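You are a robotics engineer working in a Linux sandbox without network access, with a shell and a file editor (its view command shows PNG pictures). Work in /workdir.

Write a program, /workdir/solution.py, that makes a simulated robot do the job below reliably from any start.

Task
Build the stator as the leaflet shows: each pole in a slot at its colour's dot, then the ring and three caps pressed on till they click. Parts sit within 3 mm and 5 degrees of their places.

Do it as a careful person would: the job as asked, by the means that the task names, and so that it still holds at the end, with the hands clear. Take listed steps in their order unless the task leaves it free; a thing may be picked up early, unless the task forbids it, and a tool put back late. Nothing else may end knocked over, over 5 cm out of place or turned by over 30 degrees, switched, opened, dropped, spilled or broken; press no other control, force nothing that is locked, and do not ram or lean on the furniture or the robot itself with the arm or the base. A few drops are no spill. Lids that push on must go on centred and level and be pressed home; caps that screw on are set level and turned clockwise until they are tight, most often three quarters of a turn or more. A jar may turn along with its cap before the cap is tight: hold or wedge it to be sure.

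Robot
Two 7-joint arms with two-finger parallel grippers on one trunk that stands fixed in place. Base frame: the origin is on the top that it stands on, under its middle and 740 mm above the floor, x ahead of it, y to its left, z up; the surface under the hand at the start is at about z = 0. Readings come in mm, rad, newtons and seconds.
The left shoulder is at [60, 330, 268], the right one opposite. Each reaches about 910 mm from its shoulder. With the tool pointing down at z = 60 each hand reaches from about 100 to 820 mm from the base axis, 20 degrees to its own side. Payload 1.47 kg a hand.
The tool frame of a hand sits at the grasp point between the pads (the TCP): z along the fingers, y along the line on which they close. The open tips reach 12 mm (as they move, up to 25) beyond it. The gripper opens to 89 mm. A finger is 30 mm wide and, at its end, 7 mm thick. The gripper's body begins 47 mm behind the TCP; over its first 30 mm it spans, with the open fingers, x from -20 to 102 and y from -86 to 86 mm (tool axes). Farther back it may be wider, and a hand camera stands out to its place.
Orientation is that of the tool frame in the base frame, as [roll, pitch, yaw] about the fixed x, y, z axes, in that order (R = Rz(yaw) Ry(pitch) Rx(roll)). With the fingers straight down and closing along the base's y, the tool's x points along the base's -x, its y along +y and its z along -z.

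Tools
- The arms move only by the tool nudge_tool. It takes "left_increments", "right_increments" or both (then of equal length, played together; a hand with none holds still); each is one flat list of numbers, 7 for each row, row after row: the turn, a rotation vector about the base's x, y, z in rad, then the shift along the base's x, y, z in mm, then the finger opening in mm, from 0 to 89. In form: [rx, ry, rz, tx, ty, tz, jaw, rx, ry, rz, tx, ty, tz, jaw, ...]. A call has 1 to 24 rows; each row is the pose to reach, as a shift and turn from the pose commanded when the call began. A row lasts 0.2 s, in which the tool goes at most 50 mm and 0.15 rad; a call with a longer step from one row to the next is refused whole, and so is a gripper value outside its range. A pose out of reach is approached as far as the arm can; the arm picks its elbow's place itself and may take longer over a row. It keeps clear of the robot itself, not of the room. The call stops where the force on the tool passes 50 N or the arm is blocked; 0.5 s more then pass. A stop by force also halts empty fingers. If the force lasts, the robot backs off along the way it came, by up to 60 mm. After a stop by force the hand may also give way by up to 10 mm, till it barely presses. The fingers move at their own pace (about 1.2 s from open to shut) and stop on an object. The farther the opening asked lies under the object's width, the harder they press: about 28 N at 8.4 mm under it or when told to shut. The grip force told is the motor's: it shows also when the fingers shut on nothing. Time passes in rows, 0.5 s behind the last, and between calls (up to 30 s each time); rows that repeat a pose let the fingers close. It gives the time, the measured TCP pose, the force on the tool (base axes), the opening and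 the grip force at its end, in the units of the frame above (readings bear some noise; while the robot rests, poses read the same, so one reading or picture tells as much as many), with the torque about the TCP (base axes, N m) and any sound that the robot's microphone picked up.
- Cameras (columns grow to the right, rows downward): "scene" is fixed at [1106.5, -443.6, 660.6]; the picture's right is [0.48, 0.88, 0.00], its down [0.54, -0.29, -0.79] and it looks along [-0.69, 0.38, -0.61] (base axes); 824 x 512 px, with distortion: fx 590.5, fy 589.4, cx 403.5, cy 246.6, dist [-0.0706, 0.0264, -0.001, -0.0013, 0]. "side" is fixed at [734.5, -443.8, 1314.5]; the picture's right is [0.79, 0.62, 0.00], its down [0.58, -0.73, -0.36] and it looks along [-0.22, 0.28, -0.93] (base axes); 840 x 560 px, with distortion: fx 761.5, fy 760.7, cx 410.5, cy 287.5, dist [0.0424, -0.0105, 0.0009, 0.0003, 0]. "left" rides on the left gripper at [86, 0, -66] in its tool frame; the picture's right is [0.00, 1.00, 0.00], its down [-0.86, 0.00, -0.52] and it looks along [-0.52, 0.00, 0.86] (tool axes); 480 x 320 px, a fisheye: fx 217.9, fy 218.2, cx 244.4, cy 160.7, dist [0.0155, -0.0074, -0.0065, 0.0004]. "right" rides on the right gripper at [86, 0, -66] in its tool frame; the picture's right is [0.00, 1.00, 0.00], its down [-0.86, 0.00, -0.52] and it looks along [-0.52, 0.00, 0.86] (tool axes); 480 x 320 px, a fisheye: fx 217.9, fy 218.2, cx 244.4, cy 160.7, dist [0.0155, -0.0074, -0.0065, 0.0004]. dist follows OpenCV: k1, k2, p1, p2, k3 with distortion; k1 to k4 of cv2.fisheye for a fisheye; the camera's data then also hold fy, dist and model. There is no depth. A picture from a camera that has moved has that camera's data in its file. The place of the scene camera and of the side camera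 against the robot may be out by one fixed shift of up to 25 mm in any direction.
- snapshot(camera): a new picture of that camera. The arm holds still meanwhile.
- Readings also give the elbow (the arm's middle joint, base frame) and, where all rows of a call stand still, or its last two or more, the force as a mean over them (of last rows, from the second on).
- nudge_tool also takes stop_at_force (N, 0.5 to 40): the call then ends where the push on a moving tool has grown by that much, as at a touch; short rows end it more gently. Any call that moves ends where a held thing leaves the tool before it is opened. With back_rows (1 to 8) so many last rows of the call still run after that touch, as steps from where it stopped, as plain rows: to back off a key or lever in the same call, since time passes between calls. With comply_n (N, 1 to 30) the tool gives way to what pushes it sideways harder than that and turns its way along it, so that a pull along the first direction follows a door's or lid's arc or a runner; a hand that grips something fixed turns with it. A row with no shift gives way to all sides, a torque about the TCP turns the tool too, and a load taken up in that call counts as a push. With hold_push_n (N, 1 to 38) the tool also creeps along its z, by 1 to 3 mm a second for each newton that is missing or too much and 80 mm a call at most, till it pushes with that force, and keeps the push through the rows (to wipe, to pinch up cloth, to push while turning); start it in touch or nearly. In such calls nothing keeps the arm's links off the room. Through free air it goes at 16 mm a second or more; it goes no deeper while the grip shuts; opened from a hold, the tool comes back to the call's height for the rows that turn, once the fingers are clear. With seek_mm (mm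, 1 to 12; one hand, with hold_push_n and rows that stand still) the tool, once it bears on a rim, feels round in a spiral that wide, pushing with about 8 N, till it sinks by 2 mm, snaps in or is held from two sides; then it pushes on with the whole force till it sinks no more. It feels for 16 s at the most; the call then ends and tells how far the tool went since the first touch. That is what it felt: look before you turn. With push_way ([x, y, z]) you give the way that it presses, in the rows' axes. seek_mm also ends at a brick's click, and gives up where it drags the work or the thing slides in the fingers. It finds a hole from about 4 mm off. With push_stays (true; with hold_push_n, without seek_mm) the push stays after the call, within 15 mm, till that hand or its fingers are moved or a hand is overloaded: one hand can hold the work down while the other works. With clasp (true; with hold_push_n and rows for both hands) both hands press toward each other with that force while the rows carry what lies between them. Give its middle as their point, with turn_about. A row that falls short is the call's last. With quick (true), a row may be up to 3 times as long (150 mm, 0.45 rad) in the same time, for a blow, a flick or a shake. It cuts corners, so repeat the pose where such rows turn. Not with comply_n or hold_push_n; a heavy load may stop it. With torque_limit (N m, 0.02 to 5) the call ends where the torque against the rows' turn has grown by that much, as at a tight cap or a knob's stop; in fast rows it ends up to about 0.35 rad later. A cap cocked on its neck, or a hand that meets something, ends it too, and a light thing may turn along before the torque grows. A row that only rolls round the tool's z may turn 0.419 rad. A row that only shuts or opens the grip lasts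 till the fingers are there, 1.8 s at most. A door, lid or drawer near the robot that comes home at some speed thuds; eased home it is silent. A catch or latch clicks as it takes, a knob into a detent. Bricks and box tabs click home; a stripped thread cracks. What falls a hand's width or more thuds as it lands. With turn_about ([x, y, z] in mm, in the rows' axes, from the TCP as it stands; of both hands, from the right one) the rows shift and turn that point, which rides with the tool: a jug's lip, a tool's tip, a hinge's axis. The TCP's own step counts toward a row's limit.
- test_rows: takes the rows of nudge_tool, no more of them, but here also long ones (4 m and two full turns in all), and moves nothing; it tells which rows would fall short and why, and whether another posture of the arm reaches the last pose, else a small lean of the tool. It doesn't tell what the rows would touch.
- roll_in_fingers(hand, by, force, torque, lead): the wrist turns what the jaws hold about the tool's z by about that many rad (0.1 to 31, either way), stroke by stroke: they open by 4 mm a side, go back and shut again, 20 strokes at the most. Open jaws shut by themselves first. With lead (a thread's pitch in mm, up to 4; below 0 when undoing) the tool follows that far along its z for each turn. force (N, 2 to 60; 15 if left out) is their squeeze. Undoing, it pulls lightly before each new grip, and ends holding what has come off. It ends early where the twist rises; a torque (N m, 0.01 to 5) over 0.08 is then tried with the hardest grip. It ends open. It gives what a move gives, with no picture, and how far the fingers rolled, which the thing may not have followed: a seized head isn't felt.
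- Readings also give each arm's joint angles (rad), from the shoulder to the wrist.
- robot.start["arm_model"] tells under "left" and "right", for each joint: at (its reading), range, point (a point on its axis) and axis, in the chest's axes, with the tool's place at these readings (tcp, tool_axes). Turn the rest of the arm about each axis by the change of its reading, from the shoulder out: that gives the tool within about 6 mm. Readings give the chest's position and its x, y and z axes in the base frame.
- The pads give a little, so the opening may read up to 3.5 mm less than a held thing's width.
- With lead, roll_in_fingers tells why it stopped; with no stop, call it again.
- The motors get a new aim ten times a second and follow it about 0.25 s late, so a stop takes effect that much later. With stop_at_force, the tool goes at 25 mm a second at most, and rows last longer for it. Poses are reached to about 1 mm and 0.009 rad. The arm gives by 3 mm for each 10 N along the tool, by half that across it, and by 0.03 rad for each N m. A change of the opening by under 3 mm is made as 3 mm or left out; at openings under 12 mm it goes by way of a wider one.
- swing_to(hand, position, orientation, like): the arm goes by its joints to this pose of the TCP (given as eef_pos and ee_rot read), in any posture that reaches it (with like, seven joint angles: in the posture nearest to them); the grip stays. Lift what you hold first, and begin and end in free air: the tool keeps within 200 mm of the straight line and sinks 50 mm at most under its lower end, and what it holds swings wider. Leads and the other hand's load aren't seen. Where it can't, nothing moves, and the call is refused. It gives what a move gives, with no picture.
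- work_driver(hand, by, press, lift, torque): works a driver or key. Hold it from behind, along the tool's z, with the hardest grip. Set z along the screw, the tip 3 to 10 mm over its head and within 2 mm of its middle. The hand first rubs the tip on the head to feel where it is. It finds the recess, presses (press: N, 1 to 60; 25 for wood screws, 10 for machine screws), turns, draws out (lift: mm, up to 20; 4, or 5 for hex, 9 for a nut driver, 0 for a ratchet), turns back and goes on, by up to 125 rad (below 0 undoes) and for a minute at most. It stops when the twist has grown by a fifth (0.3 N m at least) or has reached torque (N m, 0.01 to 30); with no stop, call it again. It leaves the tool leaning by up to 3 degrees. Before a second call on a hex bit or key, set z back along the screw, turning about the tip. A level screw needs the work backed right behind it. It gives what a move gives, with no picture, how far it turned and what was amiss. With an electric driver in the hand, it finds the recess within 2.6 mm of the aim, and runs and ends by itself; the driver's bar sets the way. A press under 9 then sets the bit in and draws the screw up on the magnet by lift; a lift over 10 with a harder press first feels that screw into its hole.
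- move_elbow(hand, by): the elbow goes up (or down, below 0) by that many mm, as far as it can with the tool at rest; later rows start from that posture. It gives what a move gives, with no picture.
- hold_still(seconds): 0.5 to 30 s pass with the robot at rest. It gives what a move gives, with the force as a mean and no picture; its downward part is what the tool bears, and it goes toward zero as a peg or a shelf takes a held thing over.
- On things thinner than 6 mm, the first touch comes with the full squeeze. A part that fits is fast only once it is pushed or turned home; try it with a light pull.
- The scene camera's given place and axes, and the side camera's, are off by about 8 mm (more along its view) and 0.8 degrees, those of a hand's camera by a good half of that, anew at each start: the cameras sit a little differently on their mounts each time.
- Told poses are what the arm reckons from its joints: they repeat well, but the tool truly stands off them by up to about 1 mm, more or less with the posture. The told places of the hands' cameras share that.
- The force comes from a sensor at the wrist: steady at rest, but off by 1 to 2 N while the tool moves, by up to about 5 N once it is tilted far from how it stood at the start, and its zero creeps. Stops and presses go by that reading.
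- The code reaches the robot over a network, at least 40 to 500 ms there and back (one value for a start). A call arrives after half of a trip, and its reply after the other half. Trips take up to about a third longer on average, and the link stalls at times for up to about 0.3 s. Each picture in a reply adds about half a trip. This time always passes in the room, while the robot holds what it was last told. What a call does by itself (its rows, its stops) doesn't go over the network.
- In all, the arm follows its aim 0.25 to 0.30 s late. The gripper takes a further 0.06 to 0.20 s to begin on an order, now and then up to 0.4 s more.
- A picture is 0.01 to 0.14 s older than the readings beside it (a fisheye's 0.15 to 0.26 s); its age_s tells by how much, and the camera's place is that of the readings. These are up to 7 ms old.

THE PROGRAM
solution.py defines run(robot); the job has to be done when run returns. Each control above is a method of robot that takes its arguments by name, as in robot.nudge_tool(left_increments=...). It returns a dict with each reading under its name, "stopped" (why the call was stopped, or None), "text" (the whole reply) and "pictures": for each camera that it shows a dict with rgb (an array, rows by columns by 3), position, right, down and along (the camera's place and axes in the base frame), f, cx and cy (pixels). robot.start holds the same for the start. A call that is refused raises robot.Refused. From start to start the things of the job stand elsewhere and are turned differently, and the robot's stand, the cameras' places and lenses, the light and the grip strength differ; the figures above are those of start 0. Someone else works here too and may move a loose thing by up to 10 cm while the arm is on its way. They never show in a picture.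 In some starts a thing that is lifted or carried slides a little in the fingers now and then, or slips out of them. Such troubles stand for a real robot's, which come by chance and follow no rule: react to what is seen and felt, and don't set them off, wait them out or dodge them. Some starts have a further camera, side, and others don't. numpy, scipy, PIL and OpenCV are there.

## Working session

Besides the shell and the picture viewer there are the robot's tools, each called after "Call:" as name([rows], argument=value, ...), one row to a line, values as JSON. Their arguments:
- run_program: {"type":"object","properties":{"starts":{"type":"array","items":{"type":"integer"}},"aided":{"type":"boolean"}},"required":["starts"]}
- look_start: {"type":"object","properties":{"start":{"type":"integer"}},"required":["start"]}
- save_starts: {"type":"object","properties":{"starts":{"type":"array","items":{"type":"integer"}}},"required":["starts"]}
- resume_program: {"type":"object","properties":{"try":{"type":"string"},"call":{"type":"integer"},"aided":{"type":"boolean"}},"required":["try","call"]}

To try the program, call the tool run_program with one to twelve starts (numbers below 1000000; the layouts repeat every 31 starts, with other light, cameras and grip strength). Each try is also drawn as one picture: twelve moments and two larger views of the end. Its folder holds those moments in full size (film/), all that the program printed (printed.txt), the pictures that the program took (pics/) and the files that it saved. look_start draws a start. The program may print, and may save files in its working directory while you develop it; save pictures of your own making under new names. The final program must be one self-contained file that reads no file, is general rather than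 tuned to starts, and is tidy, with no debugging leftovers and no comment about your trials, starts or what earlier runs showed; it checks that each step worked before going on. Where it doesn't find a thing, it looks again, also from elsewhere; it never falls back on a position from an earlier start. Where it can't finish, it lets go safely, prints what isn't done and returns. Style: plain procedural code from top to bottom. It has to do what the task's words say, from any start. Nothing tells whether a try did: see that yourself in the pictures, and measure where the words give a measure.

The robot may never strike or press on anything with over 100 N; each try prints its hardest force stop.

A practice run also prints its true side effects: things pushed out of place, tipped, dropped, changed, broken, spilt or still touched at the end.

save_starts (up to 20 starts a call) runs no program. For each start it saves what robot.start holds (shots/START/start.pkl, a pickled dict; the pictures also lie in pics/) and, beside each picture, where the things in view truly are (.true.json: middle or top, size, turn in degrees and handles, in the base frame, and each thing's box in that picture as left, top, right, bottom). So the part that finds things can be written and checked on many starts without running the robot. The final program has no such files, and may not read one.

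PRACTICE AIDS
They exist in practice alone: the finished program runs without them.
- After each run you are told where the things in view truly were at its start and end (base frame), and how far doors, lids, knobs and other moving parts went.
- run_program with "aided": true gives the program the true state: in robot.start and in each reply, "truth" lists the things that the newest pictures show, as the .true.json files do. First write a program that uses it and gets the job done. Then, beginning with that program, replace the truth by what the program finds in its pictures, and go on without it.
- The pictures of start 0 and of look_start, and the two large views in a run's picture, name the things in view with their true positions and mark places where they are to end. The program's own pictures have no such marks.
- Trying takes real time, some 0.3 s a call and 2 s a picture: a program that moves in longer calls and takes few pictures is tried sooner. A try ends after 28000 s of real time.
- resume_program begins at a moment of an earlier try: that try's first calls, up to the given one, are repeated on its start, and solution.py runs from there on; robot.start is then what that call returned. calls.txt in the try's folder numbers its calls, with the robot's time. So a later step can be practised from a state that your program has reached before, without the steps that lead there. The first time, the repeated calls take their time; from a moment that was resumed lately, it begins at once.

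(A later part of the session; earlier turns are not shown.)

```bash
cd /workdir; mkdir -p dev view; python3 -c "
import pickle,json,numpy as np,cv2
for i in range(31):
    s=pickle.load(open(f'shots/{i}/start.pkl','rb'))
    th={}
    for c in s['pictures']:
        for t in json.load(open(f'shots/{i}/pics/000_{c}.true.json'))['things']:
            th[(t['name'],tuple(t['centre']))]=t
    print(i,list(s['pictures']),s['left_eef_pos'],s['right_eef_pos'],s['pictures']['scene']['position'],s['pictures'].get('side',{}).get('position'))
    print('   ',[(t['name'].replace(' stator pole','').replace('masking ','').replace('stator ','').replace('connection ',''),*[int(x) for x in t['centre'][:2]]) for t in th.values()])
    print('   ',sorted(set((t['name'],tuple(t['size']),tuple(t['foot_top_z']),t['tilt']) for t in th.values() if 'yellow' not in t['name'] and 'blue' not in t['name'])))
s=pickle.load(open('shots/0/start.pkl','rb'))
im=s['pictures']['scene']['rgb']
cv2.imwrite('view/a.png',cv2.resize(im[20:300,470:760,::-1],None,fx=4,fy=4,interpolation=cv2.INTER_CUBIC))
cv2.imwrite('view/b.png',cv2.resize(im[150:380,340:620,::-1],None,fx=4,fy=4,interpolation=cv2.INTER_CUBIC))
"
```

```text
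0 ['scene', 'right', 'left', 'side'] [375.9, 108.8, 352.3] [337.1, -199.8, 344.8] [1106.5 -443.6  660.6] [ 734.5 -443.8 1314.5]
    [('carrier', 472, 46), ('red', 437, -137), ('yellow', 658, -23), ('blue', 322, -108), ('red', 609, -94), ('yellow', 231, 10), ('blue', 526, -151), ('red', 158, -120), ('yellow', 434, -69), ('blue', 589, 66), ('ring', 173, 105), ('cap', 712, -17), ('cap', 828, -49), ('cap', 635, 148), ('leaflet', 439, 328)]
    [('connection ring', (59.0, 59.0, 28.0), (0.0, 28.0), 0), ('masking cap', (13.0, 13.0, 18.0), (0.0, 18.0), 0), ('red stator pole', (37.0, 35.0, 38.0), (0.0, 38.0), 0), ('stator carrier', (148.0, 148.0, 64.0), (0.0, 64.0), 0), ('stator leaflet', (420.0, 193.0, 265.0), (0.0, 265.0), 0)]
1 ['scene', 'right', 'left', 'side'] [358.5, 157.2, 341.4] [400.4, -231.9, 289.9] [1130.6 -296.5  671. ] [ 562.1 -235.3  993.6]
    [('carrier', 546, -11), ('red', 373, -154), ('yellow', 747, -131), ('blue', 254, -56), ('red', 541, -147), ('yellow', 492, 115), ('blue', 675, -111), ('red', 160, -109), ('yellow', 416, 10), ('blue', 683, 17), ('ring', 302, 147), ('cap', 756, -6), ('cap', 852, 49), ('cap', 800, 121), ('leaflet', 583, 295)]
    [('connection ring', (59.0, 59.0, 28.0), (0.0, 28.0), 0), ('masking cap', (13.0, 13.0, 18.0), (0.0, 18.0), 0), ('red stator pole', (37.0, 35.0, 38.0), (0.0, 38.0), 0), ('stator carrier', (148.0, 148.0, 64.0), (0.0, 64.0), 0), ('stator leaflet', (420.0, 193.0, 265.0), (0.0, 265.0), 0)]
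2 ['scene', 'right', 'left', 'side'] [395.8, 503.3, 338.9] [462.5, 15.1, 254.6] [ 157.9 -501.6  328.7] [163.8  80.8 957.3]
    [('carrier', 265, 300), ('red', 217, 457), ('yellow', 422, 93), ('blue', 194, 524), ('red', 411, 245), ('yellow', 495, 279), ('blue', 271, 102), ('red', 305, 599), ('yellow', 473, 337), ('blue', 476, 212), ('ring', 420, 449), ('cap', 373, 131), ('cap', 328, -51), ('cap', 413, 29), ('blue bench bin', 705, -120), ('leaflet', 646, 347)]
    [('connection ring', (59.0, 59.0, 28.0), (0.0, 28.0), 0), ('masking cap', (13.0, 13.0, 18.0), (0.0, 18.0), 0), ('red stator pole', (37.0, 35.0, 38.0), (0.0, 38.0), 0), ('stator carrier', (148.0, 148.0, 64.0), (0.0, 64.0), 0), ('stator leaflet', (420.0, 193.0, 265.0), (0.0, 265.0), 0)]
3 ['scene', 'right', 'left', 'side'] [382.1, 524.8, 294.1] [462.2, 20.9, 273.5] [ -83.4 -249.2  849.2] [ 524.5  386.  1004.9]
    [('carrier', 366, 205), ('red', 171, 430), ('yellow', 152, 88), ('blue', 261, 358), ('red', 228, 259), ('yellow', 353, 444), ('blue', 117, 229), ('red', 408, 634), ('yellow', 372, 351), ('blue', 304, 56), ('ring', 487, 539), ('cap', 255, -45), ('cap', 332, -118), ('cap', 378, 38), ('leaflet', 626, 223), ('blue bench bin', 655, -170)]
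    [('connection ring', (59.0, 59.0, 28.0), (0.0, 28.0), 0), ('masking cap', (13.0, 13.0, 18.0), (0.0, 18.0), 0), ('red stator pole', (37.0, 35.0, 38.0), (0.0, 38.0), 0), ('stator carrier', (148.0, 148.0, 64.0), (0.0, 64.0), 0), ('stator leaflet', (420.0, 193.0, 265.0), (0.0, 265.0), 0)]
4 ['scene', 'right', 'left', 'side'] [461.9, -6.9, 279.2] [373.8, -438.0, 329.5] [ 472.4 -918.   634.8] [ 287.1 -370.5  992.3]
    [('carrier', 383, -168), ('red', 207, -200), ('yellow', 476, -419), ('blue', 149, -138), ('red', 545, -222), ('yellow', 347, 26), ('blue', 433, -310), ('red', 108, -30), ('yellow', 258, -52), ('blue', 497, -267), ('ring', 207, 45), ('cap', 565, -370), ('cap', 679, -331), ('cap', 579, -466), ('leaflet', 585, 55)]
    [('connection ring', (59.0, 59.0, 28.0), (0.0, 28.0), 0), ('masking cap', (13.0, 13.0, 18.0), (0.0, 18.0), 0), ('red stator pole', (37.0, 35.0, 38.0), (0.0, 38.0), 0), ('stator carrier', (148.0, 148.0, 64.0), (0.0, 64.0), 0), ('stator leaflet', (420.0, 193.0, 265.0), (0.0, 265.0), 0)]
5 ['scene', 'right', 'left', 'side'] [186.6, 709.8, 276.6] [384.2, 75.5, 305.3] [922.8  55.9 713.3] [ 131.3  280.  1035.6]
    [('carrier', 281, 307), ('red', 146, 428), ('yellow', 344, 91), ('blue', 333, 510), ('red', 455, 295), ('yellow', 490, 382), ('blue', 290, 160), ('red', 196, 504), ('yellow', 406, 423), ('blue', 385, 178), ('ring', 460, 549), ('cap', 247, 72), ('cap', 420, -79), ('cap', 436, 116)]
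    [('connection ring', (59.0, 59.0, 28.0), (0.0, 28.0), 0), ('masking cap', (13.0, 13.0, 18.0), (0.0, 18.0), 0), ('red stator pole', (37.0, 35.0, 38.0), (0.0, 38.0), 0), ('stator carrier', (148.0, 148.0, 64.0), (0.0, 64.0), 0)]
6 ['scene', 'right', 'left', 'side'] [462.5, -22.7, 314.3] [408.3, -454.0, 264.8] [ 833.6 -405.1  630.4] [   1.4  -16.5 1082. ]
    [('carrier', 215, -39), ('red', 60, 70), ('yellow', 212, -250), ('blue', 87, 153), ('red', 149, -259), ('yellow', 188, 217), ('blue', 28, -135), ('red', 311, 308), ('yellow', 158, 139), ('blue', 263, -176), ('ring', 299, 191), ('cap', 281, -345), ('cap', 196, -340), ('cap', 297, -231), ('leaflet', 517, 89), ('blue bench bin', 555, -420)]
    [('connection ring', (59.0, 59.0, 28.0), (0.0, 28.0), 0), ('masking cap', (13.0, 13.0, 18.0), (0.0, 18.0), 0), ('red stator pole', (37.0, 35.0, 38.0), (0.0, 38.0), 0), ('stator carrier', (148.0, 148.0, 64.0), (0.0, 64.0), 0), ('stator leaflet', (420.0, 193.0, 265.0), (0.0, 265.0), 0)]
7 ['scene', 'right', 'left', 'side'] [379.4, 98.7, 323.7] [399.6, -233.4, 317.6] [ 838.2 -431.8  845.7] [ 474.5 -348.1 1321. ]
    [('carrier', 559, -16), ('red', 529, -211), ('yellow', 777, -68), ('blue', 415, -111), ('red', 545, -137), ('yellow', 432, 70), ('blue', 715, -116), ('red', 243, -92), ('yellow', 407, -24), ('blue', 678, 66), ('ring', 291, 171), ('cap', 740, 88), ('cap', 790, -20), ('cap', 820, 91), ('leaflet', 602, 311)]
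    [('connection ring', (59.0, 59.0, 28.0), (0.0, 28.0), 0), ('masking cap', (13.0, 13.0, 18.0), (0.0, 18.0), 0), ('red stator pole', (37.0, 35.0, 38.0), (0.0, 38.0), 0), ('stator carrier', (148.0, 148.0, 64.0), (0.0, 64.0), 0), ('stator leaflet', (420.0, 193.0, 265.0), (0.0, 265.0), 0)]
8 ['scene', 'right', 'left', 'side'] [415.4, 203.9, 246.3] [437.1, -151.4, 247.6] [1104.5 -367.8  628. ] [ 478.6 -204.2 1023. ]
    [('carrier', 454, 45), ('red', 395, -206), ('yellow', 693, -118), ('blue', 214, -22), ('red', 609, 14), ('yellow', 286, 142), ('blue', 509, -101), ('red', 98, -6), ('yellow', 299, 77), ('blue', 603, 122), ('ring', 150, 134), ('cap', 674, 34), ('cap', 809, 95), ('cap', 734, -7), ('leaflet', 472, 321)]
    [('connection ring', (59.0, 59.0, 28.0), (0.0, 28.0), 0), ('masking cap', (13.0, 13.0, 18.0), (0.0, 18.0), 0), ('red stator pole', (37.0, 35.0, 38.0), (0.0, 38.0), 0), ('stator carrier', (148.0, 148.0, 64.0), (0.0, 64.0), 0), ('stator leaflet', (420.0, 193.0, 265.0), (0.0, 265.0), 0)]
9 ['scene', 'right', 'left', 'side'] [369.5, 129.3, 324.3] [415.4, -205.8, 255.0] [ 897.6 -605.1  612. ] [ 459.  -230.4  992.7]
    [('carrier', 415, -120), ('red', 284, -83), ('yellow', 692, -58), ('blue', 207, -99), ('red', 585, 23), ('yellow', 343, 138), ('blue', 559, -59), ('red', 303, 60), ('yellow', 427, 71), ('blue', 718, 71), ('ring', 160, 29), ('cap', 626, 143), ('cap', 770, 74), ('cap', 613, 105), ('leaflet', 526, 323)]
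    [('connection ring', (59.0, 59.0, 28.0), (0.0, 28.0), 0), ('masking cap', (13.0, 13.0, 18.0), (0.0, 18.0), 0), ('red stator pole', (37.0, 35.0, 38.0), (0.0, 38.0), 0), ('stator carrier', (148.0, 148.0, 64.0), (0.0, 64.0), 0), ('stator leaflet', (420.0, 193.0, 265.0), (0.0, 265.0), 0)]
10 ['scene', 'right', 'left', 'side'] [390.5, -34.1, 278.9] [384.9, -541.8, 341.2] [ 635.9 -868.9  713.1] [ 320.  -422.1 1009.2]
    [('carrier', 360, -266), ('red', 200, -386), ('yellow', 457, -433), ('blue', 258, -56), ('red', 504, -372), ('yellow', 450, -122), ('blue', 335, -444), ('red', 156, -23), ('yellow', 256, -181), ('blue', 597, -280), ('ring', 362, -34), ('cap', 600, -382), ('cap', 680, -417), ('cap', 539, -310), ('leaflet', 571, 24)]
    [('connection ring', (59.0, 59.0, 28.0), (0.0, 28.0), 0), ('masking cap', (13.0, 13.0, 18.0), (0.0, 18.0), 0), ('red stator pole', (37.0, 35.0, 38.0), (0.0, 38.0), 0), ('stator carrier', (148.0, 148.0, 64.0), (0.0, 64.0), 0), ('stator leaflet', (420.0, 193.0, 265.0), (0.0, 265.0), 0)]
11 ['scene', 'right', 'left', 'side'] [412.0, 471.8, 297.8] [462.1, 24.4, 247.6] [  93.7 -189.   803.8] [ 522.1   43.1 1280.2]
    [('carrier', 373, 302), ('red', 143, 420), ('yellow', 247, 47), ('blue', 243, 448), ('red', 339, 131), ('yellow', 464, 448), ('blue', 216, 217), ('red', 257, 560), ('yellow', 361, 469), ('blue', 394, 91), ('ring', 379, 593), ('cap', 298, 33), ('cap', 400, -10), ('cap', 486, 81), ('leaflet', 638, 344), ('blue bench bin', 705, -120)]
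    [('connection ring', (59.0, 59.0, 28.0), (0.0, 28.0), 0), ('masking cap', (13.0, 13.0, 18.0), (0.0, 18.0), 0), ('red stator pole', (37.0, 35.0, 38.0), (0.0, 38.0), 0), ('stator carrier', (148.0, 148.0, 64.0), (0.0, 64.0), 0), ('stator leaflet', (420.0, 193.0, 265.0), (0.0, 265.0), 0)]
12 ['scene', 'right', 'left', 'side'] [387.3, -59.8, 326.0] [404.2, -497.5, 316.9] [ 788.3 -269.6  867.2] [ 241.6 -384.6 1020.7]
    [('carrier', 363, -256), ('red', 187, -271), ('yellow', 578, -397), ('blue', 143, -125), ('red', 504, -324), ('yellow', 452, -121), ('blue', 244, -455), ('red', 211, -68), ('yellow', 360, -62), ('blue', 629, -285), ('ring', 300, -113), ('cap', 464, -523), ('cap', 588, -499), ('cap', 608, -334), ('leaflet', 545, 27)]
    [('connection ring', (59.0, 59.0, 28.0), (0.0, 28.0), 0), ('masking cap', (13.0, 13.0, 18.0), (0.0, 18.0), 0), ('red stator pole', (37.0, 35.0, 38.0), (0.0, 38.0), 0), ('stator carrier', (148.0, 148.0, 64.0), (0.0, 64.0), 0), ('stator leaflet', (420.0, 193.0, 265.0), (0.0, 265.0), 0)]
13 ['scene', 'right', 'left', 'side'] [373.6, 117.5, 315.5] [351.5, -172.7, 350.8] [ 895.5 -583.4  637.2] [  88.4 -269.4 1320. ]
    [('carrier', 459, -39), ('red', 322, 59), ('yellow', 679, -3), ('blue', 257, -40), ('red', 617, 6), ('yellow', 303, 148), ('blue', 655, -87), ('red', 101, 49), ('yellow', 322, -111), ('blue', 641, 112), ('ring', 225, 79), ('cap', 754, -116), ('cap', 754, 95), ('cap', 729, 227), ('leaflet', 437, 328)]
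    [('connection ring', (59.0, 59.0, 28.0), (0.0, 28.0), 0), ('masking cap', (13.0, 13.0, 18.0), (0.0, 18.0), 0), ('red stator pole', (37.0, 35.0, 38.0), (0.0, 38.0), 0), ('stator carrier', (148.0, 148.0, 64.0), (0.0, 64.0), 0), ('stator leaflet', (420.0, 193.0, 265.0), (0.0, 265.0), 0)]
14 ['scene', 'right', 'left', 'side'] [450.7, 455.5, 259.0] [388.0, 54.1, 290.7] [834.6  79.4 753.7] [ 89.7  56.8 962.4]
    [('carrier', 261, 224), ('red', 213, 349), ('yellow', 328, 82), ('blue', 324, 418), ('red', 419, 139), ('yellow', 488, 201), ('blue', 210, 44), ('red', 279, 526), ('yellow', 449, 278), ('blue', 384, 80), ('ring', 468, 416), ('cap', 404, -47), ('cap', 420, -104), ('cap', 472, 80), ('leaflet', 653, 269)]
    [('connection ring', (59.0, 59.0, 28.0), (0.0, 28.0), 0), ('masking cap', (13.0, 13.0, 18.0), (0.0, 18.0), 0), ('red stator pole', (37.0, 35.0, 38.0), (0.0, 38.0), 0), ('stator carrier', (148.0, 148.0, 64.0), (0.0, 64.0), 0), ('stator leaflet', (420.0, 193.0, 265.0), (0.0, 265.0), 0)]
15 ['scene', 'right', 'left', 'side'] [305.2, 415.1, 285.2] [455.8, 82.1, 282.1] [121.2 935.2 615. ] [247.1  92.9 994.4]
    [('carrier', 284, 317), ('red', 138, 410), ('yellow', 241, 122), ('blue', 225, 500), ('red', 463, 234), ('yellow', 447, 443), ('blue', 224, 180), ('red', 237, 560), ('yellow', 374, 432), ('blue', 343, 200), ('ring', 382, 538), ('cap', 322, 110), ('cap', 357, -84), ('cap', 424, 37), ('leaflet', 621, 221), ('blue bench bin', 705, -120)]
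    [('connection ring', (59.0, 59.0, 28.0), (0.0, 28.0), 0), ('masking cap', (13.0, 13.0, 18.0), (0.0, 18.0), 0), ('red stator pole', (37.0, 35.0, 38.0), (0.0, 38.0), 0), ('stator carrier', (148.0, 148.0, 64.0), (0.0, 64.0), 0), ('stator leaflet', (420.0, 193.0, 265.0), (0.0, 265.0), 0)]
16 ['scene', 'right', 'left', 'side'] [461.9, -21.9, 303.8] [438.9, -491.3, 276.5] [ 548.7 -449.6  929.4] [ -13.1   -4.5 1082.8]
    [('carrier', 212, -38), ('red', 114, 98), ('yellow', 339, -184), ('blue', 157, 197), ('red', 252, -165), ('yellow', 337, 63), ('blue', 94, -169), ('red', 210, 287), ('yellow', 215, 87), ('blue', 308, -288), ('ring', 338, 258), ('cap', 135, -218), ('cap', 239, -336), ('cap', 389, -260), ('leaflet', 550, -38), ('blue bench bin', 605, -470)]
    [('connection ring', (59.0, 59.0, 28.0), (0.0, 28.0), 0), ('masking cap', (13.0, 13.0, 18.0), (0.0, 18.0), 0), ('red stator pole', (37.0, 35.0, 38.0), (0.0, 38.0), 0), ('stator carrier', (148.0, 148.0, 64.0), (0.0, 64.0), 0), ('stator leaflet', (420.0, 193.0, 265.0), (0.0, 265.0), 0)]
17 ['scene', 'right', 'left', 'side'] [461.9, -22.7, 352.7] [390.8, -540.9, 254.8] [ 677.  -965.1  598.3] [ 409.2 -485.4 1016.6]
    [('carrier', 344, -237), ('red', 179, -282), ('yellow', 528, -367), ('blue', 217, -11), ('red', 534, -264), ('yellow', 488, -129), ('blue', 449, -395), ('red', 121, -26), ('yellow', 263, -73), ('blue', 693, -270), ('ring', 367, 12), ('cap', 478, -292), ('cap', 754, -424), ('cap', 639, -254), ('leaflet', 658, -12)]
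    [('connection ring', (59.0, 59.0, 28.0), (0.0, 28.0), 0), ('masking cap', (13.0, 13.0, 18.0), (0.0, 18.0), 0), ('red stator pole', (37.0, 35.0, 38.0), (0.0, 38.0), 0), ('stator carrier', (148.0, 148.0, 64.0), (0.0, 64.0), 0), ('stator leaflet', (420.0, 193.0, 265.0), (0.0, 265.0), 0)]
18 ['scene', 'right', 'left', 'side'] [460.9, -43.4, 223.5] [443.1, -470.7, 313.5] [ 983.1 -222.7  828.2] [ 461.9 -607.2  995.1]
    [('carrier', 372, -172), ('red', 214, -309), ('yellow', 572, -234), ('blue', 204, -186), ('red', 521, -288), ('yellow', 385, 20), ('blue', 369, -359), ('red', 226, -18), ('yellow', 201, -103), ('blue', 632, -266), ('ring', 421, 91), ('cap', 608, -360), ('cap', 720, -442), ('cap', 703, -376), ('leaflet', 669, -44)]
    [('connection ring', (59.0, 59.0, 28.0), (0.0, 28.0), 0), ('masking cap', (13.0, 13.0, 18.0), (0.0, 18.0), 0), ('red stator pole', (37.0, 35.0, 38.0), (0.0, 38.0), 0), ('stator carrier', (148.0, 148.0, 64.0), (0.0, 64.0), 0), ('stator leaflet', (420.0, 193.0, 265.0), (0.0, 265.0), 0)]
19 ['scene', 'right', 'left', 'side'] [461.9, -26.4, 272.6] [417.1, -485.7, 318.6] [ 805.3 -847.9  576.4] [ 351.7 -402.4 1011.4]
    [('carrier', 381, -195), ('red', 202, -329), ('yellow', 582, -340), ('blue', 202, -203), ('red', 467, -314), ('yellow', 321, -31), ('blue', 324, -355), ('red', 195, -64), ('yellow', 252, -89), ('blue', 550, -115), ('ring', 135, 15), ('cap', 442, -425), ('cap', 610, -528), ('cap', 597, -239), ('leaflet', 625, 29)]
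    [('connection ring', (59.0, 59.0, 28.0), (0.0, 28.0), 0), ('masking cap', (13.0, 13.0, 18.0), (0.0, 18.0), 0), ('red stator pole', (37.0, 35.0, 38.0), (0.0, 38.0), 0), ('stator carrier', (148.0, 148.0, 64.0), (0.0, 64.0), 0), ('stator leaflet', (420.0, 193.0, 265.0), (0.0, 265.0), 0)]
20 ['scene', 'right', 'left', 'side'] [407.1, 510.2, 353.0] [463.2, 7.6, 243.7] [845.1  85.9 692.1] [ -8.7  34.  988.8]
    [('carrier', 245, 255), ('red', 212, 434), ('yellow', 382, 141), ('blue', 291, 468), ('red', 304, 62), ('yellow', 411, 351), ('blue', 101, 224), ('red', 168, 496), ('yellow', 389, 276), ('blue', 430, 46), ('ring', 367, 449), ('cap', 313, 119), ('cap', 352, -44), ('cap', 357, 69), ('blue bench bin', 655, -170), ('leaflet', 588, 321)]
    [('connection ring', (59.0, 59.0, 28.0), (0.0, 28.0), 0), ('masking cap', (13.0, 13.0, 18.0), (0.0, 18.0), 0), ('red stator pole', (37.0, 35.0, 38.0), (0.0, 38.0), 0), ('stator carrier', (148.0, 148.0, 64.0), (0.0, 64.0), 0), ('stator leaflet', (420.0, 193.0, 265.0), (0.0, 265.0), 0)]
21 ['scene', 'right', 'left', 'side'] [360.2, 535.6, 353.2] [389.5, 41.1, 301.7] [-196.5 -201.6  604.6] [189.5 295.5 994.9]
    [('carrier', 431, 285), ('red', 226, 425), ('yellow', 245, 72), ('blue', 246, 543), ('red', 382, 162), ('yellow', 292, 318), ('blue', 162, 225), ('red', 382, 626), ('yellow', 343, 446), ('blue', 449, 97), ('ring', 490, 522), ('cap', 213, 22), ('cap', 347, 56), ('cap', 390, 44), ('leaflet', 670, 372)]
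    [('connection ring', (59.0, 59.0, 28.0), (0.0, 28.0), 0), ('masking cap', (13.0, 13.0, 18.0), (0.0, 18.0), 0), ('red stator pole', (37.0, 35.0, 38.0), (0.0, 38.0), 0), ('stator carrier', (148.0, 148.0, 64.0), (0.0, 64.0), 0), ('stator leaflet', (420.0, 193.0, 265.0), (0.0, 265.0), 0)]
22 ['scene', 'right', 'left', 'side'] [277.2, 429.6, 307.0] [386.9, 61.4, 339.1] [-138.7 -124.   873.5] [ 664.7  551.8 1321.3]
    [('carrier', 313, 266), ('red', 191, 435), ('yellow', 435, 163), ('blue', 348, 511), ('red', 428, 228), ('yellow', 418, 426), ('blue', 211, 137), ('red', 269, 651), ('yellow', 431, 318), ('blue', 415, 31), ('ring', 429, 534), ('cap', 259, 36), ('cap', 466, -97), ('cap', 328, 61), ('leaflet', 632, 241)]
    [('connection ring', (59.0, 59.0, 28.0), (0.0, 28.0), 0), ('masking cap', (13.0, 13.0, 18.0), (0.0, 18.0), 0), ('red stator pole', (37.0, 35.0, 38.0), (0.0, 38.0), 0), ('stator carrier', (148.0, 148.0, 64.0), (0.0, 64.0), 0), ('stator leaflet', (420.0, 193.0, 265.0), (0.0, 265.0), 0)]
23 ['scene', 'right', 'left', 'side'] [384.6, 75.0, 303.2] [467.2, -319.3, 275.6] [1247.1 -351.7  618.7] [ 417.6 -444.4 1003.8]
    [('carrier', 500, -80), ('red', 312, -186), ('yellow', 745, -131), ('blue', 320, -113), ('red', 636, -85), ('yellow', 378, 54), ('blue', 625, -222), ('red', 175, -91), ('yellow', 474, 38), ('blue', 648, -6), ('ring', 209, 27), ('cap', 643, -167), ('cap', 874, 29), ('cap', 639, 42), ('leaflet', 611, 209)]
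    [('connection ring', (59.0, 59.0, 28.0), (0.0, 28.0), 0), ('masking cap', (13.0, 13.0, 18.0), (0.0, 18.0), 0), ('red stator pole', (37.0, 35.0, 38.0), (0.0, 38.0), 0), ('stator carrier', (148.0, 148.0, 64.0), (0.0, 64.0), 0), ('stator leaflet', (420.0, 193.0, 265.0), (0.0, 265.0), 0)]
24 ['scene', 'right', 'left', 'side'] [412.5, 490.6, 288.0] [462.4, 16.0, 265.5] [ -58.3 -224.5  800.9] [431.6 116.4 963.9]
    [('carrier', 326, 237), ('red', 213, 407), ('yellow', 265, 63), ('blue', 281, 494), ('red', 336, 89), ('yellow', 377, 452), ('blue', 112, 130), ('red', 182, 494), ('yellow', 287, 380), ('blue', 503, 105), ('ring', 374, 536), ('cap', 366, -33), ('cap', 251, -32), ('cap', 307, -16), ('leaflet', 563, 363), ('blue bench bin', 655, -170)]
    [('connection ring', (59.0, 59.0, 28.0), (0.0, 28.0), 0), ('masking cap', (13.0, 13.0, 18.0), (0.0, 18.0), 0), ('red stator pole', (37.0, 35.0, 38.0), (0.0, 38.0), 0), ('stator carrier', (148.0, 148.0, 64.0), (0.0, 64.0), 0), ('stator leaflet', (420.0, 193.0, 265.0), (0.0, 265.0), 0)]
25 ['scene', 'right', 'left', 'side'] [363.5, 527.7, 350.4] [386.6, 61.0, 292.1] [ 244.3  195.3 1023.2] [-68.1 868.4 728.1]
    [('carrier', 379, 284), ('red', 218, 418), ('yellow', 331, 98), ('blue', 326, 551), ('red', 228, 279), ('yellow', 434, 409), ('blue', 158, 225), ('red', 244, 495), ('yellow', 333, 486), ('blue', 417, 159), ('ring', 443, 545), ('cap', 289, 28), ('cap', 407, 2), ('cap', 470, 79), ('leaflet', 624, 313)]
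    [('connection ring', (59.0, 59.0, 28.0), (0.0, 28.0), 0), ('masking cap', (13.0, 13.0, 18.0), (0.0, 18.0), 0), ('red stator pole', (37.0, 35.0, 38.0), (0.0, 38.0), 0), ('stator carrier', (148.0, 148.0, 64.0), (0.0, 64.0), 0), ('stator leaflet', (420.0, 193.0, 265.0), (0.0, 265.0), 0)]
26 ['scene', 'right', 'left', 'side'] [414.4, 206.4, 267.6] [370.7, -126.9, 329.8] [  -3.8 -417.8  841.3] [  38.8  184.1 1009.1]
    [('carrier', 266, 94), ('red', 175, 247), ('yellow', 115, -112), ('blue', 190, 346), ('red', 136, 61), ('yellow', 391, 140), ('blue', 173, -25), ('red', 326, 429), ('yellow', 142, 166), ('blue', 232, -102), ('ring', 331, 266), ('cap', 197, -172), ('cap', 220, -293), ('cap', 378, -30), ('leaflet', 563, 132), ('blue bench bin', 605, -320)]
    [('connection ring', (59.0, 59.0, 28.0), (0.0, 28.0), 0), ('masking cap', (13.0, 13.0, 18.0), (0.0, 18.0), 0), ('red stator pole', (37.0, 35.0, 38.0), (0.0, 38.0), 0), ('stator carrier', (148.0, 148.0, 64.0), (0.0, 64.0), 0), ('stator leaflet', (420.0, 193.0, 265.0), (0.0, 265.0), 0)]
27 ['scene', 'right', 'left', 'side'] [416.2, 202.2, 247.7] [369.9, -126.9, 311.3] [1145.1 -488.2  624.6] [ 603.1 -202.3 1033.2]
    [('carrier', 555, -55), ('red', 453, -180), ('yellow', 712, 65), ('blue', 362, -108), ('red', 577, 79), ('yellow', 335, 26), ('blue', 682, -20), ('red', 187, 30), ('yellow', 500, 83), ('blue', 733, 151), ('ring', 290, 117), ('cap', 798, 102), ('cap', 862, 43), ('cap', 899, 115), ('leaflet', 590, 307)]
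    [('connection ring', (59.0, 59.0, 28.0), (0.0, 28.0), 0), ('masking cap', (13.0, 13.0, 18.0), (0.0, 18.0), 0), ('red stator pole', (37.0, 35.0, 38.0), (0.0, 38.0), 0), ('stator carrier', (148.0, 148.0, 64.0), (0.0, 64.0), 0), ('stator leaflet', (420.0, 193.0, 265.0), (0.0, 265.0), 0)]
28 ['scene', 'right', 'left', 'side'] [381.5, 87.8, 305.2] [500.1, -314.2, 257.6] [ 448.6 -326.5  972.5] [  19.6  -15.2 1285.9]
    [('carrier', 454, -73), ('red', 254, -141), ('yellow', 573, 67), ('blue', 245, 26), ('red', 573, -5), ('yellow', 373, 116), ('blue', 616, -65), ('red', 197, -114), ('yellow', 328, -114), ('blue', 704, 36), ('ring', 169, 140), ('cap', 720, -112), ('cap', 787, -102), ('cap', 741, 121), ('leaflet', 457, 307)]
    [('connection ring', (59.0, 59.0, 28.0), (0.0, 28.0), 0), ('masking cap', (13.0, 13.0, 18.0), (0.0, 18.0), 0), ('red stator pole', (37.0, 35.0, 38.0), (0.0, 38.0), 0), ('stator carrier', (148.0, 148.0, 64.0), (0.0, 64.0), 0), ('stator leaflet', (420.0, 193.0, 265.0), (0.0, 265.0), 0)]
29 ['scene', 'right', 'left', 'side'] [395.9, 412.7, 334.9] [462.0, -29.1, 253.5] [ 53.6 897.4 622. ] [ 39.8  15.3 980.4]
    [('carrier', 236, 177), ('red', 247, 345), ('yellow', 464, 87), ('blue', 236, 440), ('red', 383, 68), ('yellow', 387, 297), ('blue', 227, -7), ('red', 183, 378), ('yellow', 336, 370), ('blue', 488, 3), ('ring', 427, 493), ('cap', 412, -11), ('cap', 346, -84), ('cap', 328, -119), ('leaflet', 615, 273), ('blue bench bin', 705, -220)]
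    [('connection ring', (59.0, 59.0, 28.0), (0.0, 28.0), 0), ('masking cap', (13.0, 13.0, 18.0), (0.0, 18.0), 0), ('red stator pole', (37.0, 35.0, 38.0), (0.0, 38.0), 0), ('stator carrier', (148.0, 148.0, 64.0), (0.0, 64.0), 0), ('stator leaflet', (420.0, 193.0, 265.0), (0.0, 265.0), 0)]
30 ['scene', 'right', 'left', 'side'] [462.4, -21.4, 254.8] [450.2, -452.2, 314.2] [ 439.1 -408.8 1036.5] [ 805.5 -911.9  523.1]
    [('carrier', 376, -209), ('red', 177, -271), ('yellow', 513, -450), ('blue', 221, -117), ('red', 447, -102), ('yellow', 347, 6), ('blue', 502, -273), ('red', 176, 8), ('yellow', 431, -25), ('blue', 527, -172), ('ring', 238, 89), ('cap', 673, -336), ('cap', 771, -341), ('cap', 612, -364), ('leaflet', 563, 54)]
    [('connection ring', (59.0, 59.0, 28.0), (0.0, 28.0), 0), ('masking cap', (13.0, 13.0, 18.0), (0.0, 18.0), 0), ('red stator pole', (37.0, 35.0, 38.0), (0.0, 38.0), 0), ('stator carrier', (148.0, 148.0, 64.0), (0.0, 64.0), 0), ('stator leaflet', (420.0, 193.0, 265.0), (0.0, 265.0), 0)]
```

View /workdir/view/a.png

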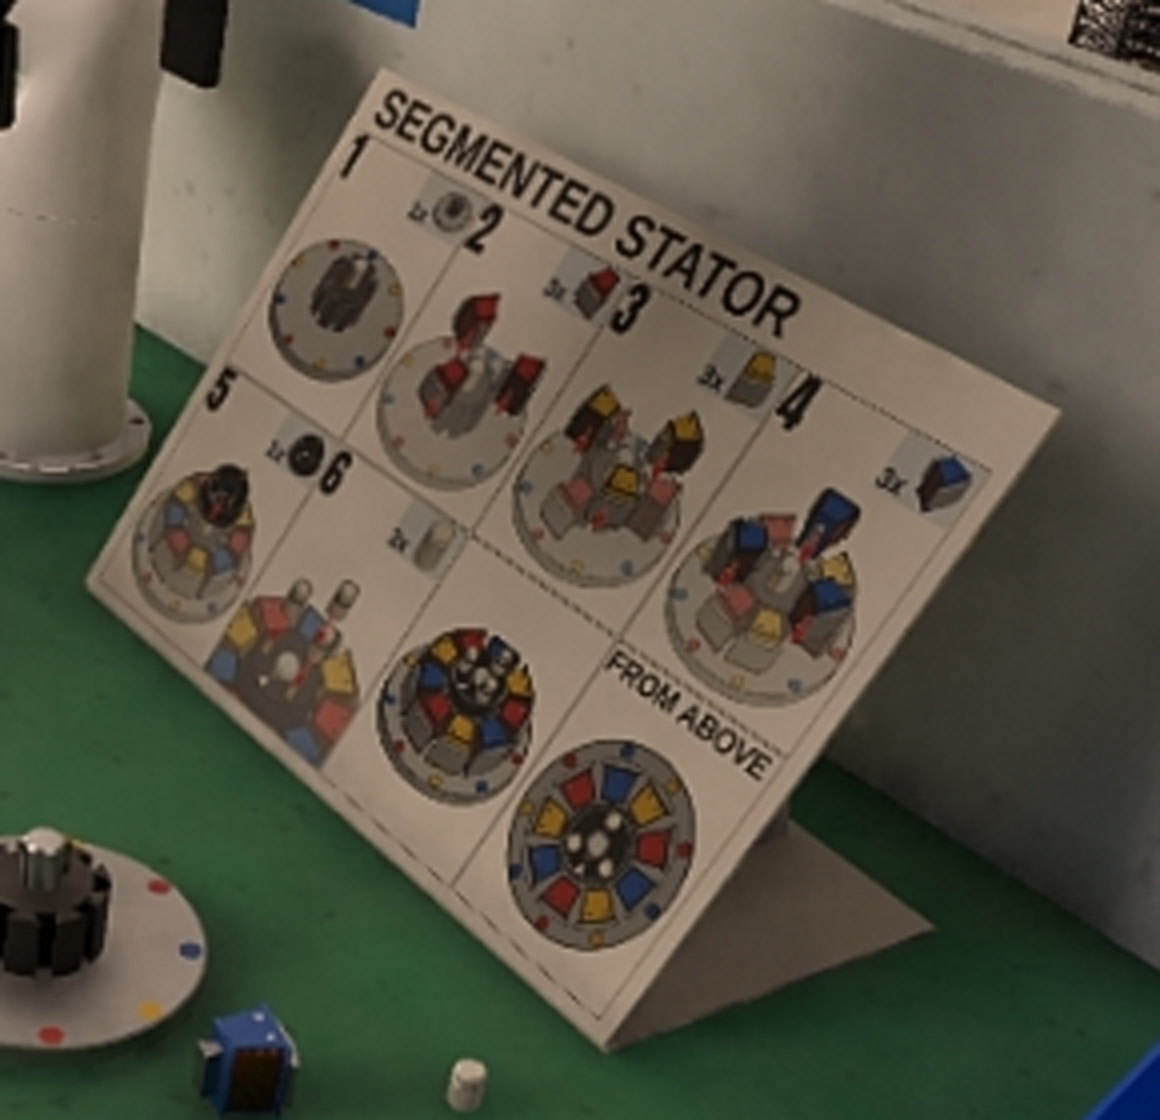

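View /workdir/view/b.png

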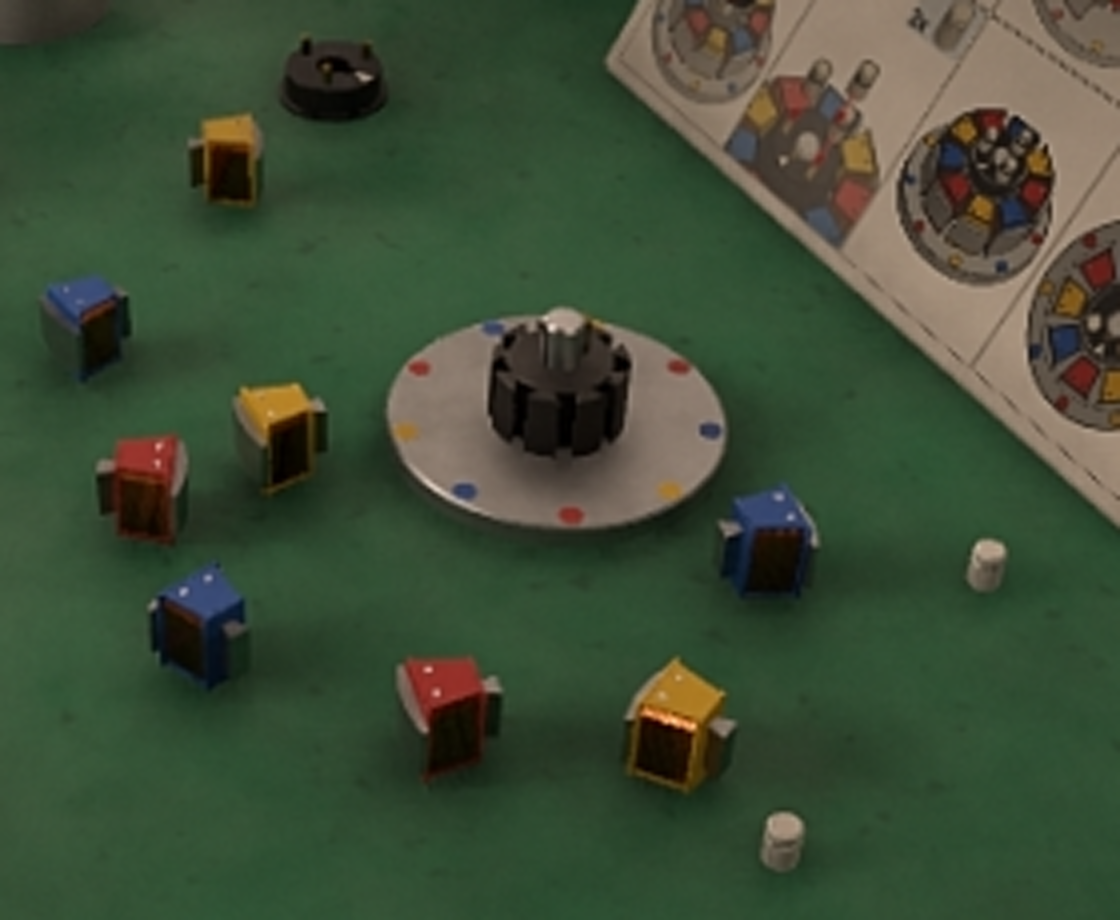

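```bash
cd /workdir; python3 -c "
import pickle,json,numpy as np,cv2
for name,ids in (('a',[2,3,4,5,6,16]),('b',[15,21,25,26,27,30])):
    rows=[]
    for i in ids:
        s=pickle.load(open(f'shots/{i}/start.pkl','rb'))
        im=cv2.resize(s['pictures']['scene']['rgb'],(824,512))
        rows.append(im)
    cv2.imwrite(f'view/{name}.png',np.vstack([np.hstack(rows[k:k+2]) for k in (0,2,4)])[...,::-1])
for i in range(31):
    s=pickle.load(open(f'shots/{i}/start.pkl','rb'))
    print(i,[(c,p['rgb'].shape[:2],p['f']) for c,p in s['pictures'].items()], s['chest position'], s['arm_model']['left']['point'][0],s['left_ee_rot'],s['right_ee_rot'])
"
```

```text
0 [('scene', (512, 824), 590.5), ('right', (320, 480), 217.9), ('left', (320, 480), 217.9), ('side', (560, 840), 761.5)] [0.1, -0.1, 268.0] [60.0, 330.0, 0.0] [3.142, 0.0, 3.14] [-3.14, 0.002, 3.142]
1 [('scene', (512, 824), 565.2), ('right', (320, 480), 217.9), ('left', (320, 480), 217.9), ('side', (560, 840), 596.2)] [0.0, -0.0, 267.8] [60.0, 330.0, 0.0] [3.142, 0.0, -3.142] [-3.14, 0.0, 3.14]
2 [('scene', (512, 824), 617.9), ('right', (320, 480), 217.9), ('left', (320, 480), 217.9), ('side', (560, 840), 557.3)] [-0.1, -0.1, 268.1] [60.0, 330.0, 0.0] [-3.14, -0.002, 3.14] [-3.141, 0.0, 3.141]
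3 [('scene', (512, 824), 658.6), ('right', (320, 480), 217.9), ('left', (320, 480), 217.9), ('side', (560, 840), 549.1)] [0.0, -0.1, 268.1] [60.0, 330.0, 0.0] [-3.142, 0.0, 3.142] [3.142, 0.0, -3.142]
4 [('scene', (512, 824), 635.6), ('right', (320, 480), 217.9), ('left', (320, 480), 217.9), ('side', (560, 840), 761.5)] [-0.1, 0.0, 267.9] [60.0, 330.0, 0.0] [3.14, -0.002, 3.139] [-3.141, 0.0, 3.141]
5 [('scene', (512, 824), 652.1), ('right', (320, 480), 217.9), ('left', (320, 480), 217.9), ('side', (560, 840), 761.5)] [-0.0, 0.3, 268.0] [60.0, 330.0, 0.0] [-3.141, 0.0, -3.141] [-3.141, 0.002, 3.141]
6 [('scene', (512, 824), 662.0), ('right', (320, 480), 217.9), ('left', (320, 480), 217.9), ('side', (560, 840), 489.1)] [-0.0, 0.1, 268.0] [60.0, 330.0, 0.0] [-3.141, 0.0, 3.141] [-3.141, 0.0, 3.141]
7 [('scene', (512, 824), 637.3), ('right', (320, 480), 217.9), ('left', (320, 480), 217.9), ('side', (560, 840), 761.5)] [0.1, -0.2, 268.0] [60.0, 330.0, 0.0] [-3.14, 0.002, 3.141] [-3.142, 0.002, -3.142]
8 [('scene', (512, 824), 662.0), ('right', (320, 480), 217.9), ('left', (320, 480), 217.9), ('side', (560, 840), 614.3)] [-0.0, 0.1, 268.0] [60.0, 330.0, 0.0] [-3.142, -0.002, -3.141] [-3.142, 0.0, -3.141]
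9 [('scene', (512, 824), 662.0), ('right', (320, 480), 217.9), ('left', (320, 480), 217.9), ('side', (560, 840), 761.5)] [0.1, 0.0, 267.9] [60.0, 330.0, 0.0] [-3.141, 0.0, -3.141] [3.14, 0.002, 3.14]
10 [('scene', (512, 824), 590.0), ('right', (320, 480), 217.9), ('left', (320, 480), 217.9), ('side', (560, 840), 457.6)] [-0.0, -0.1, 267.9] [60.0, 330.0, 0.0] [3.142, 0.002, -3.142] [-3.14, 0.001, -3.14]
11 [('scene', (512, 824), 597.6), ('right', (320, 480), 217.9), ('left', (320, 480), 217.9), ('side', (560, 840), 761.5)] [-0.1, -0.1, 267.9] [60.0, 330.0, 0.0] [-3.14, 0.0, -3.142] [-3.141, 0.0, 3.142]
12 [('scene', (512, 824), 584.8), ('right', (320, 480), 217.9), ('left', (320, 480), 217.9), ('side', (560, 840), 396.6)] [-0.0, -0.0, 268.1] [60.0, 330.0, 0.0] [-3.142, 0.0, -3.14] [-3.142, 0.002, -3.142]
13 [('scene', (512, 824), 646.9), ('right', (320, 480), 217.9), ('left', (320, 480), 217.9), ('side', (560, 840), 761.5)] [0.1, 0.1, 267.8] [60.0, 330.0, 0.0] [3.142, 0.0, 3.141] [3.142, 0.0, -3.141]
14 [('scene', (512, 824), 630.6), ('right', (320, 480), 217.9), ('left', (320, 480), 217.9), ('side', (560, 840), 525.3)] [-0.2, 0.0, 268.1] [60.0, 330.0, 0.0] [3.142, 0.0, 3.139] [-3.141, 0.0, 3.141]
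15 [('scene', (512, 824), 648.5), ('right', (320, 480), 217.9), ('left', (320, 480), 217.9), ('side', (560, 840), 610.1)] [-0.2, 0.0, 267.9] [60.0, 330.0, 0.0] [-3.142, 0.0, 3.141] [3.14, 0.0, 3.138]
16 [('scene', (512, 824), 594.2), ('right', (320, 480), 217.9), ('left', (320, 480), 217.9), ('side', (560, 840), 619.7)] [0.0, -0.0, 268.0] [60.0, 330.0, 0.0] [3.14, 0.0, 3.136] [3.14, 0.0, 3.14]
17 [('scene', (512, 824), 632.5), ('right', (320, 480), 217.9), ('left', (320, 480), 217.9), ('side', (560, 840), 761.5)] [-0.0, 0.1, 267.7] [60.0, 330.0, 0.0] [-3.139, 0.0, -3.142] [3.141, 0.0, -3.141]
18 [('scene', (512, 824), 580.6), ('right', (320, 480), 217.9), ('left', (320, 480), 217.9), ('side', (560, 840), 761.5)] [0.1, 0.2, 267.9] [60.0, 330.0, 0.0] [3.141, 0.0, -3.14] [-3.141, 0.002, -3.142]
19 [('scene', (512, 824), 539.0), ('right', (320, 480), 217.9), ('left', (320, 480), 217.9), ('side', (560, 840), 626.5)] [0.0, 0.1, 268.1] [60.0, 330.0, 0.0] [-3.142, -0.002, -3.14] [3.142, 0.0, 3.141]
20 [('scene', (512, 824), 643.0), ('right', (320, 480), 217.9), ('left', (320, 480), 217.9), ('side', (560, 840), 604.1)] [-0.0, -0.1, 268.0] [60.0, 330.0, 0.0] [3.141, 0.002, 3.142] [-3.141, 0.0, 3.14]
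21 [('scene', (512, 824), 574.8), ('right', (320, 480), 217.9), ('left', (320, 480), 217.9), ('side', (560, 840), 761.5)] [0.1, -0.1, 268.1] [60.0, 330.0, 0.0] [3.141, 0.0, 3.142] [-3.142, 0.0, 3.14]
22 [('scene', (512, 824), 662.0), ('right', (320, 480), 217.9), ('left', (320, 480), 217.9), ('side', (560, 840), 761.5)] [-0.1, 0.0, 268.0] [60.0, 330.0, 0.0] [3.141, 0.002, -3.14] [3.141, 0.0, -3.142]
23 [('scene', (512, 824), 646.4), ('right', (320, 480), 217.9), ('left', (320, 480), 217.9), ('side', (560, 840), 678.0)] [-0.2, 0.1, 268.1] [60.0, 330.0, 0.0] [-3.141, 0.003, 3.138] [-3.14, 0.002, 3.14]
24 [('scene', (512, 824), 632.3), ('right', (320, 480), 217.9), ('left', (320, 480), 217.9), ('side', (560, 840), 623.3)] [-0.1, -0.1, 267.9] [60.0, 330.0, 0.0] [-3.141, 0.0, 3.141] [-3.141, 0.0, 3.141]
25 [('scene', (512, 824), 662.0), ('right', (320, 480), 217.9), ('left', (320, 480), 217.9), ('side', (560, 840), 761.5)] [-0.2, 0.1, 268.1] [60.0, 330.0, 0.0] [-3.141, 0.0, -3.142] [3.142, 0.002, 3.141]
26 [('scene', (512, 824), 613.8), ('right', (320, 480), 217.9), ('left', (320, 480), 217.9), ('side', (560, 840), 761.5)] [-0.0, 0.1, 268.0] [60.0, 330.0, 0.0] [-3.142, 0.0, -3.142] [-3.141, 0.0, 3.14]
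27 [('scene', (512, 824), 662.0), ('right', (320, 480), 217.9), ('left', (320, 480), 217.9), ('side', (560, 840), 729.2)] [0.0, 0.1, 268.0] [60.0, 330.0, 0.0] [-3.142, 0.0, 3.142] [-3.14, 0.0, 3.142]
28 [('scene', (512, 824), 662.0), ('right', (320, 480), 217.9), ('left', (320, 480), 217.9), ('side', (560, 840), 761.5)] [0.1, -0.1, 267.9] [60.0, 330.0, 0.0] [-3.142, 0.002, -3.142] [-3.14, 0.0, 3.142]
29 [('scene', (512, 824), 662.0), ('right', (320, 480), 217.9), ('left', (320, 480), 217.9), ('side', (560, 840), 563.9)] [-0.0, 0.0, 267.9] [60.0, 330.0, 0.0] [-3.141, 0.0, -3.14] [3.141, 0.0, 3.14]
30 [('scene', (512, 824), 662.0), ('right', (320, 480), 217.9), ('left', (320, 480), 217.9), ('side', (560, 840), 755.9)] [0.0, -0.1, 268.1] [60.0, 330.0, 0.0] [-3.14, 0.0, 3.138] [3.141, 0.0, -3.142]
```

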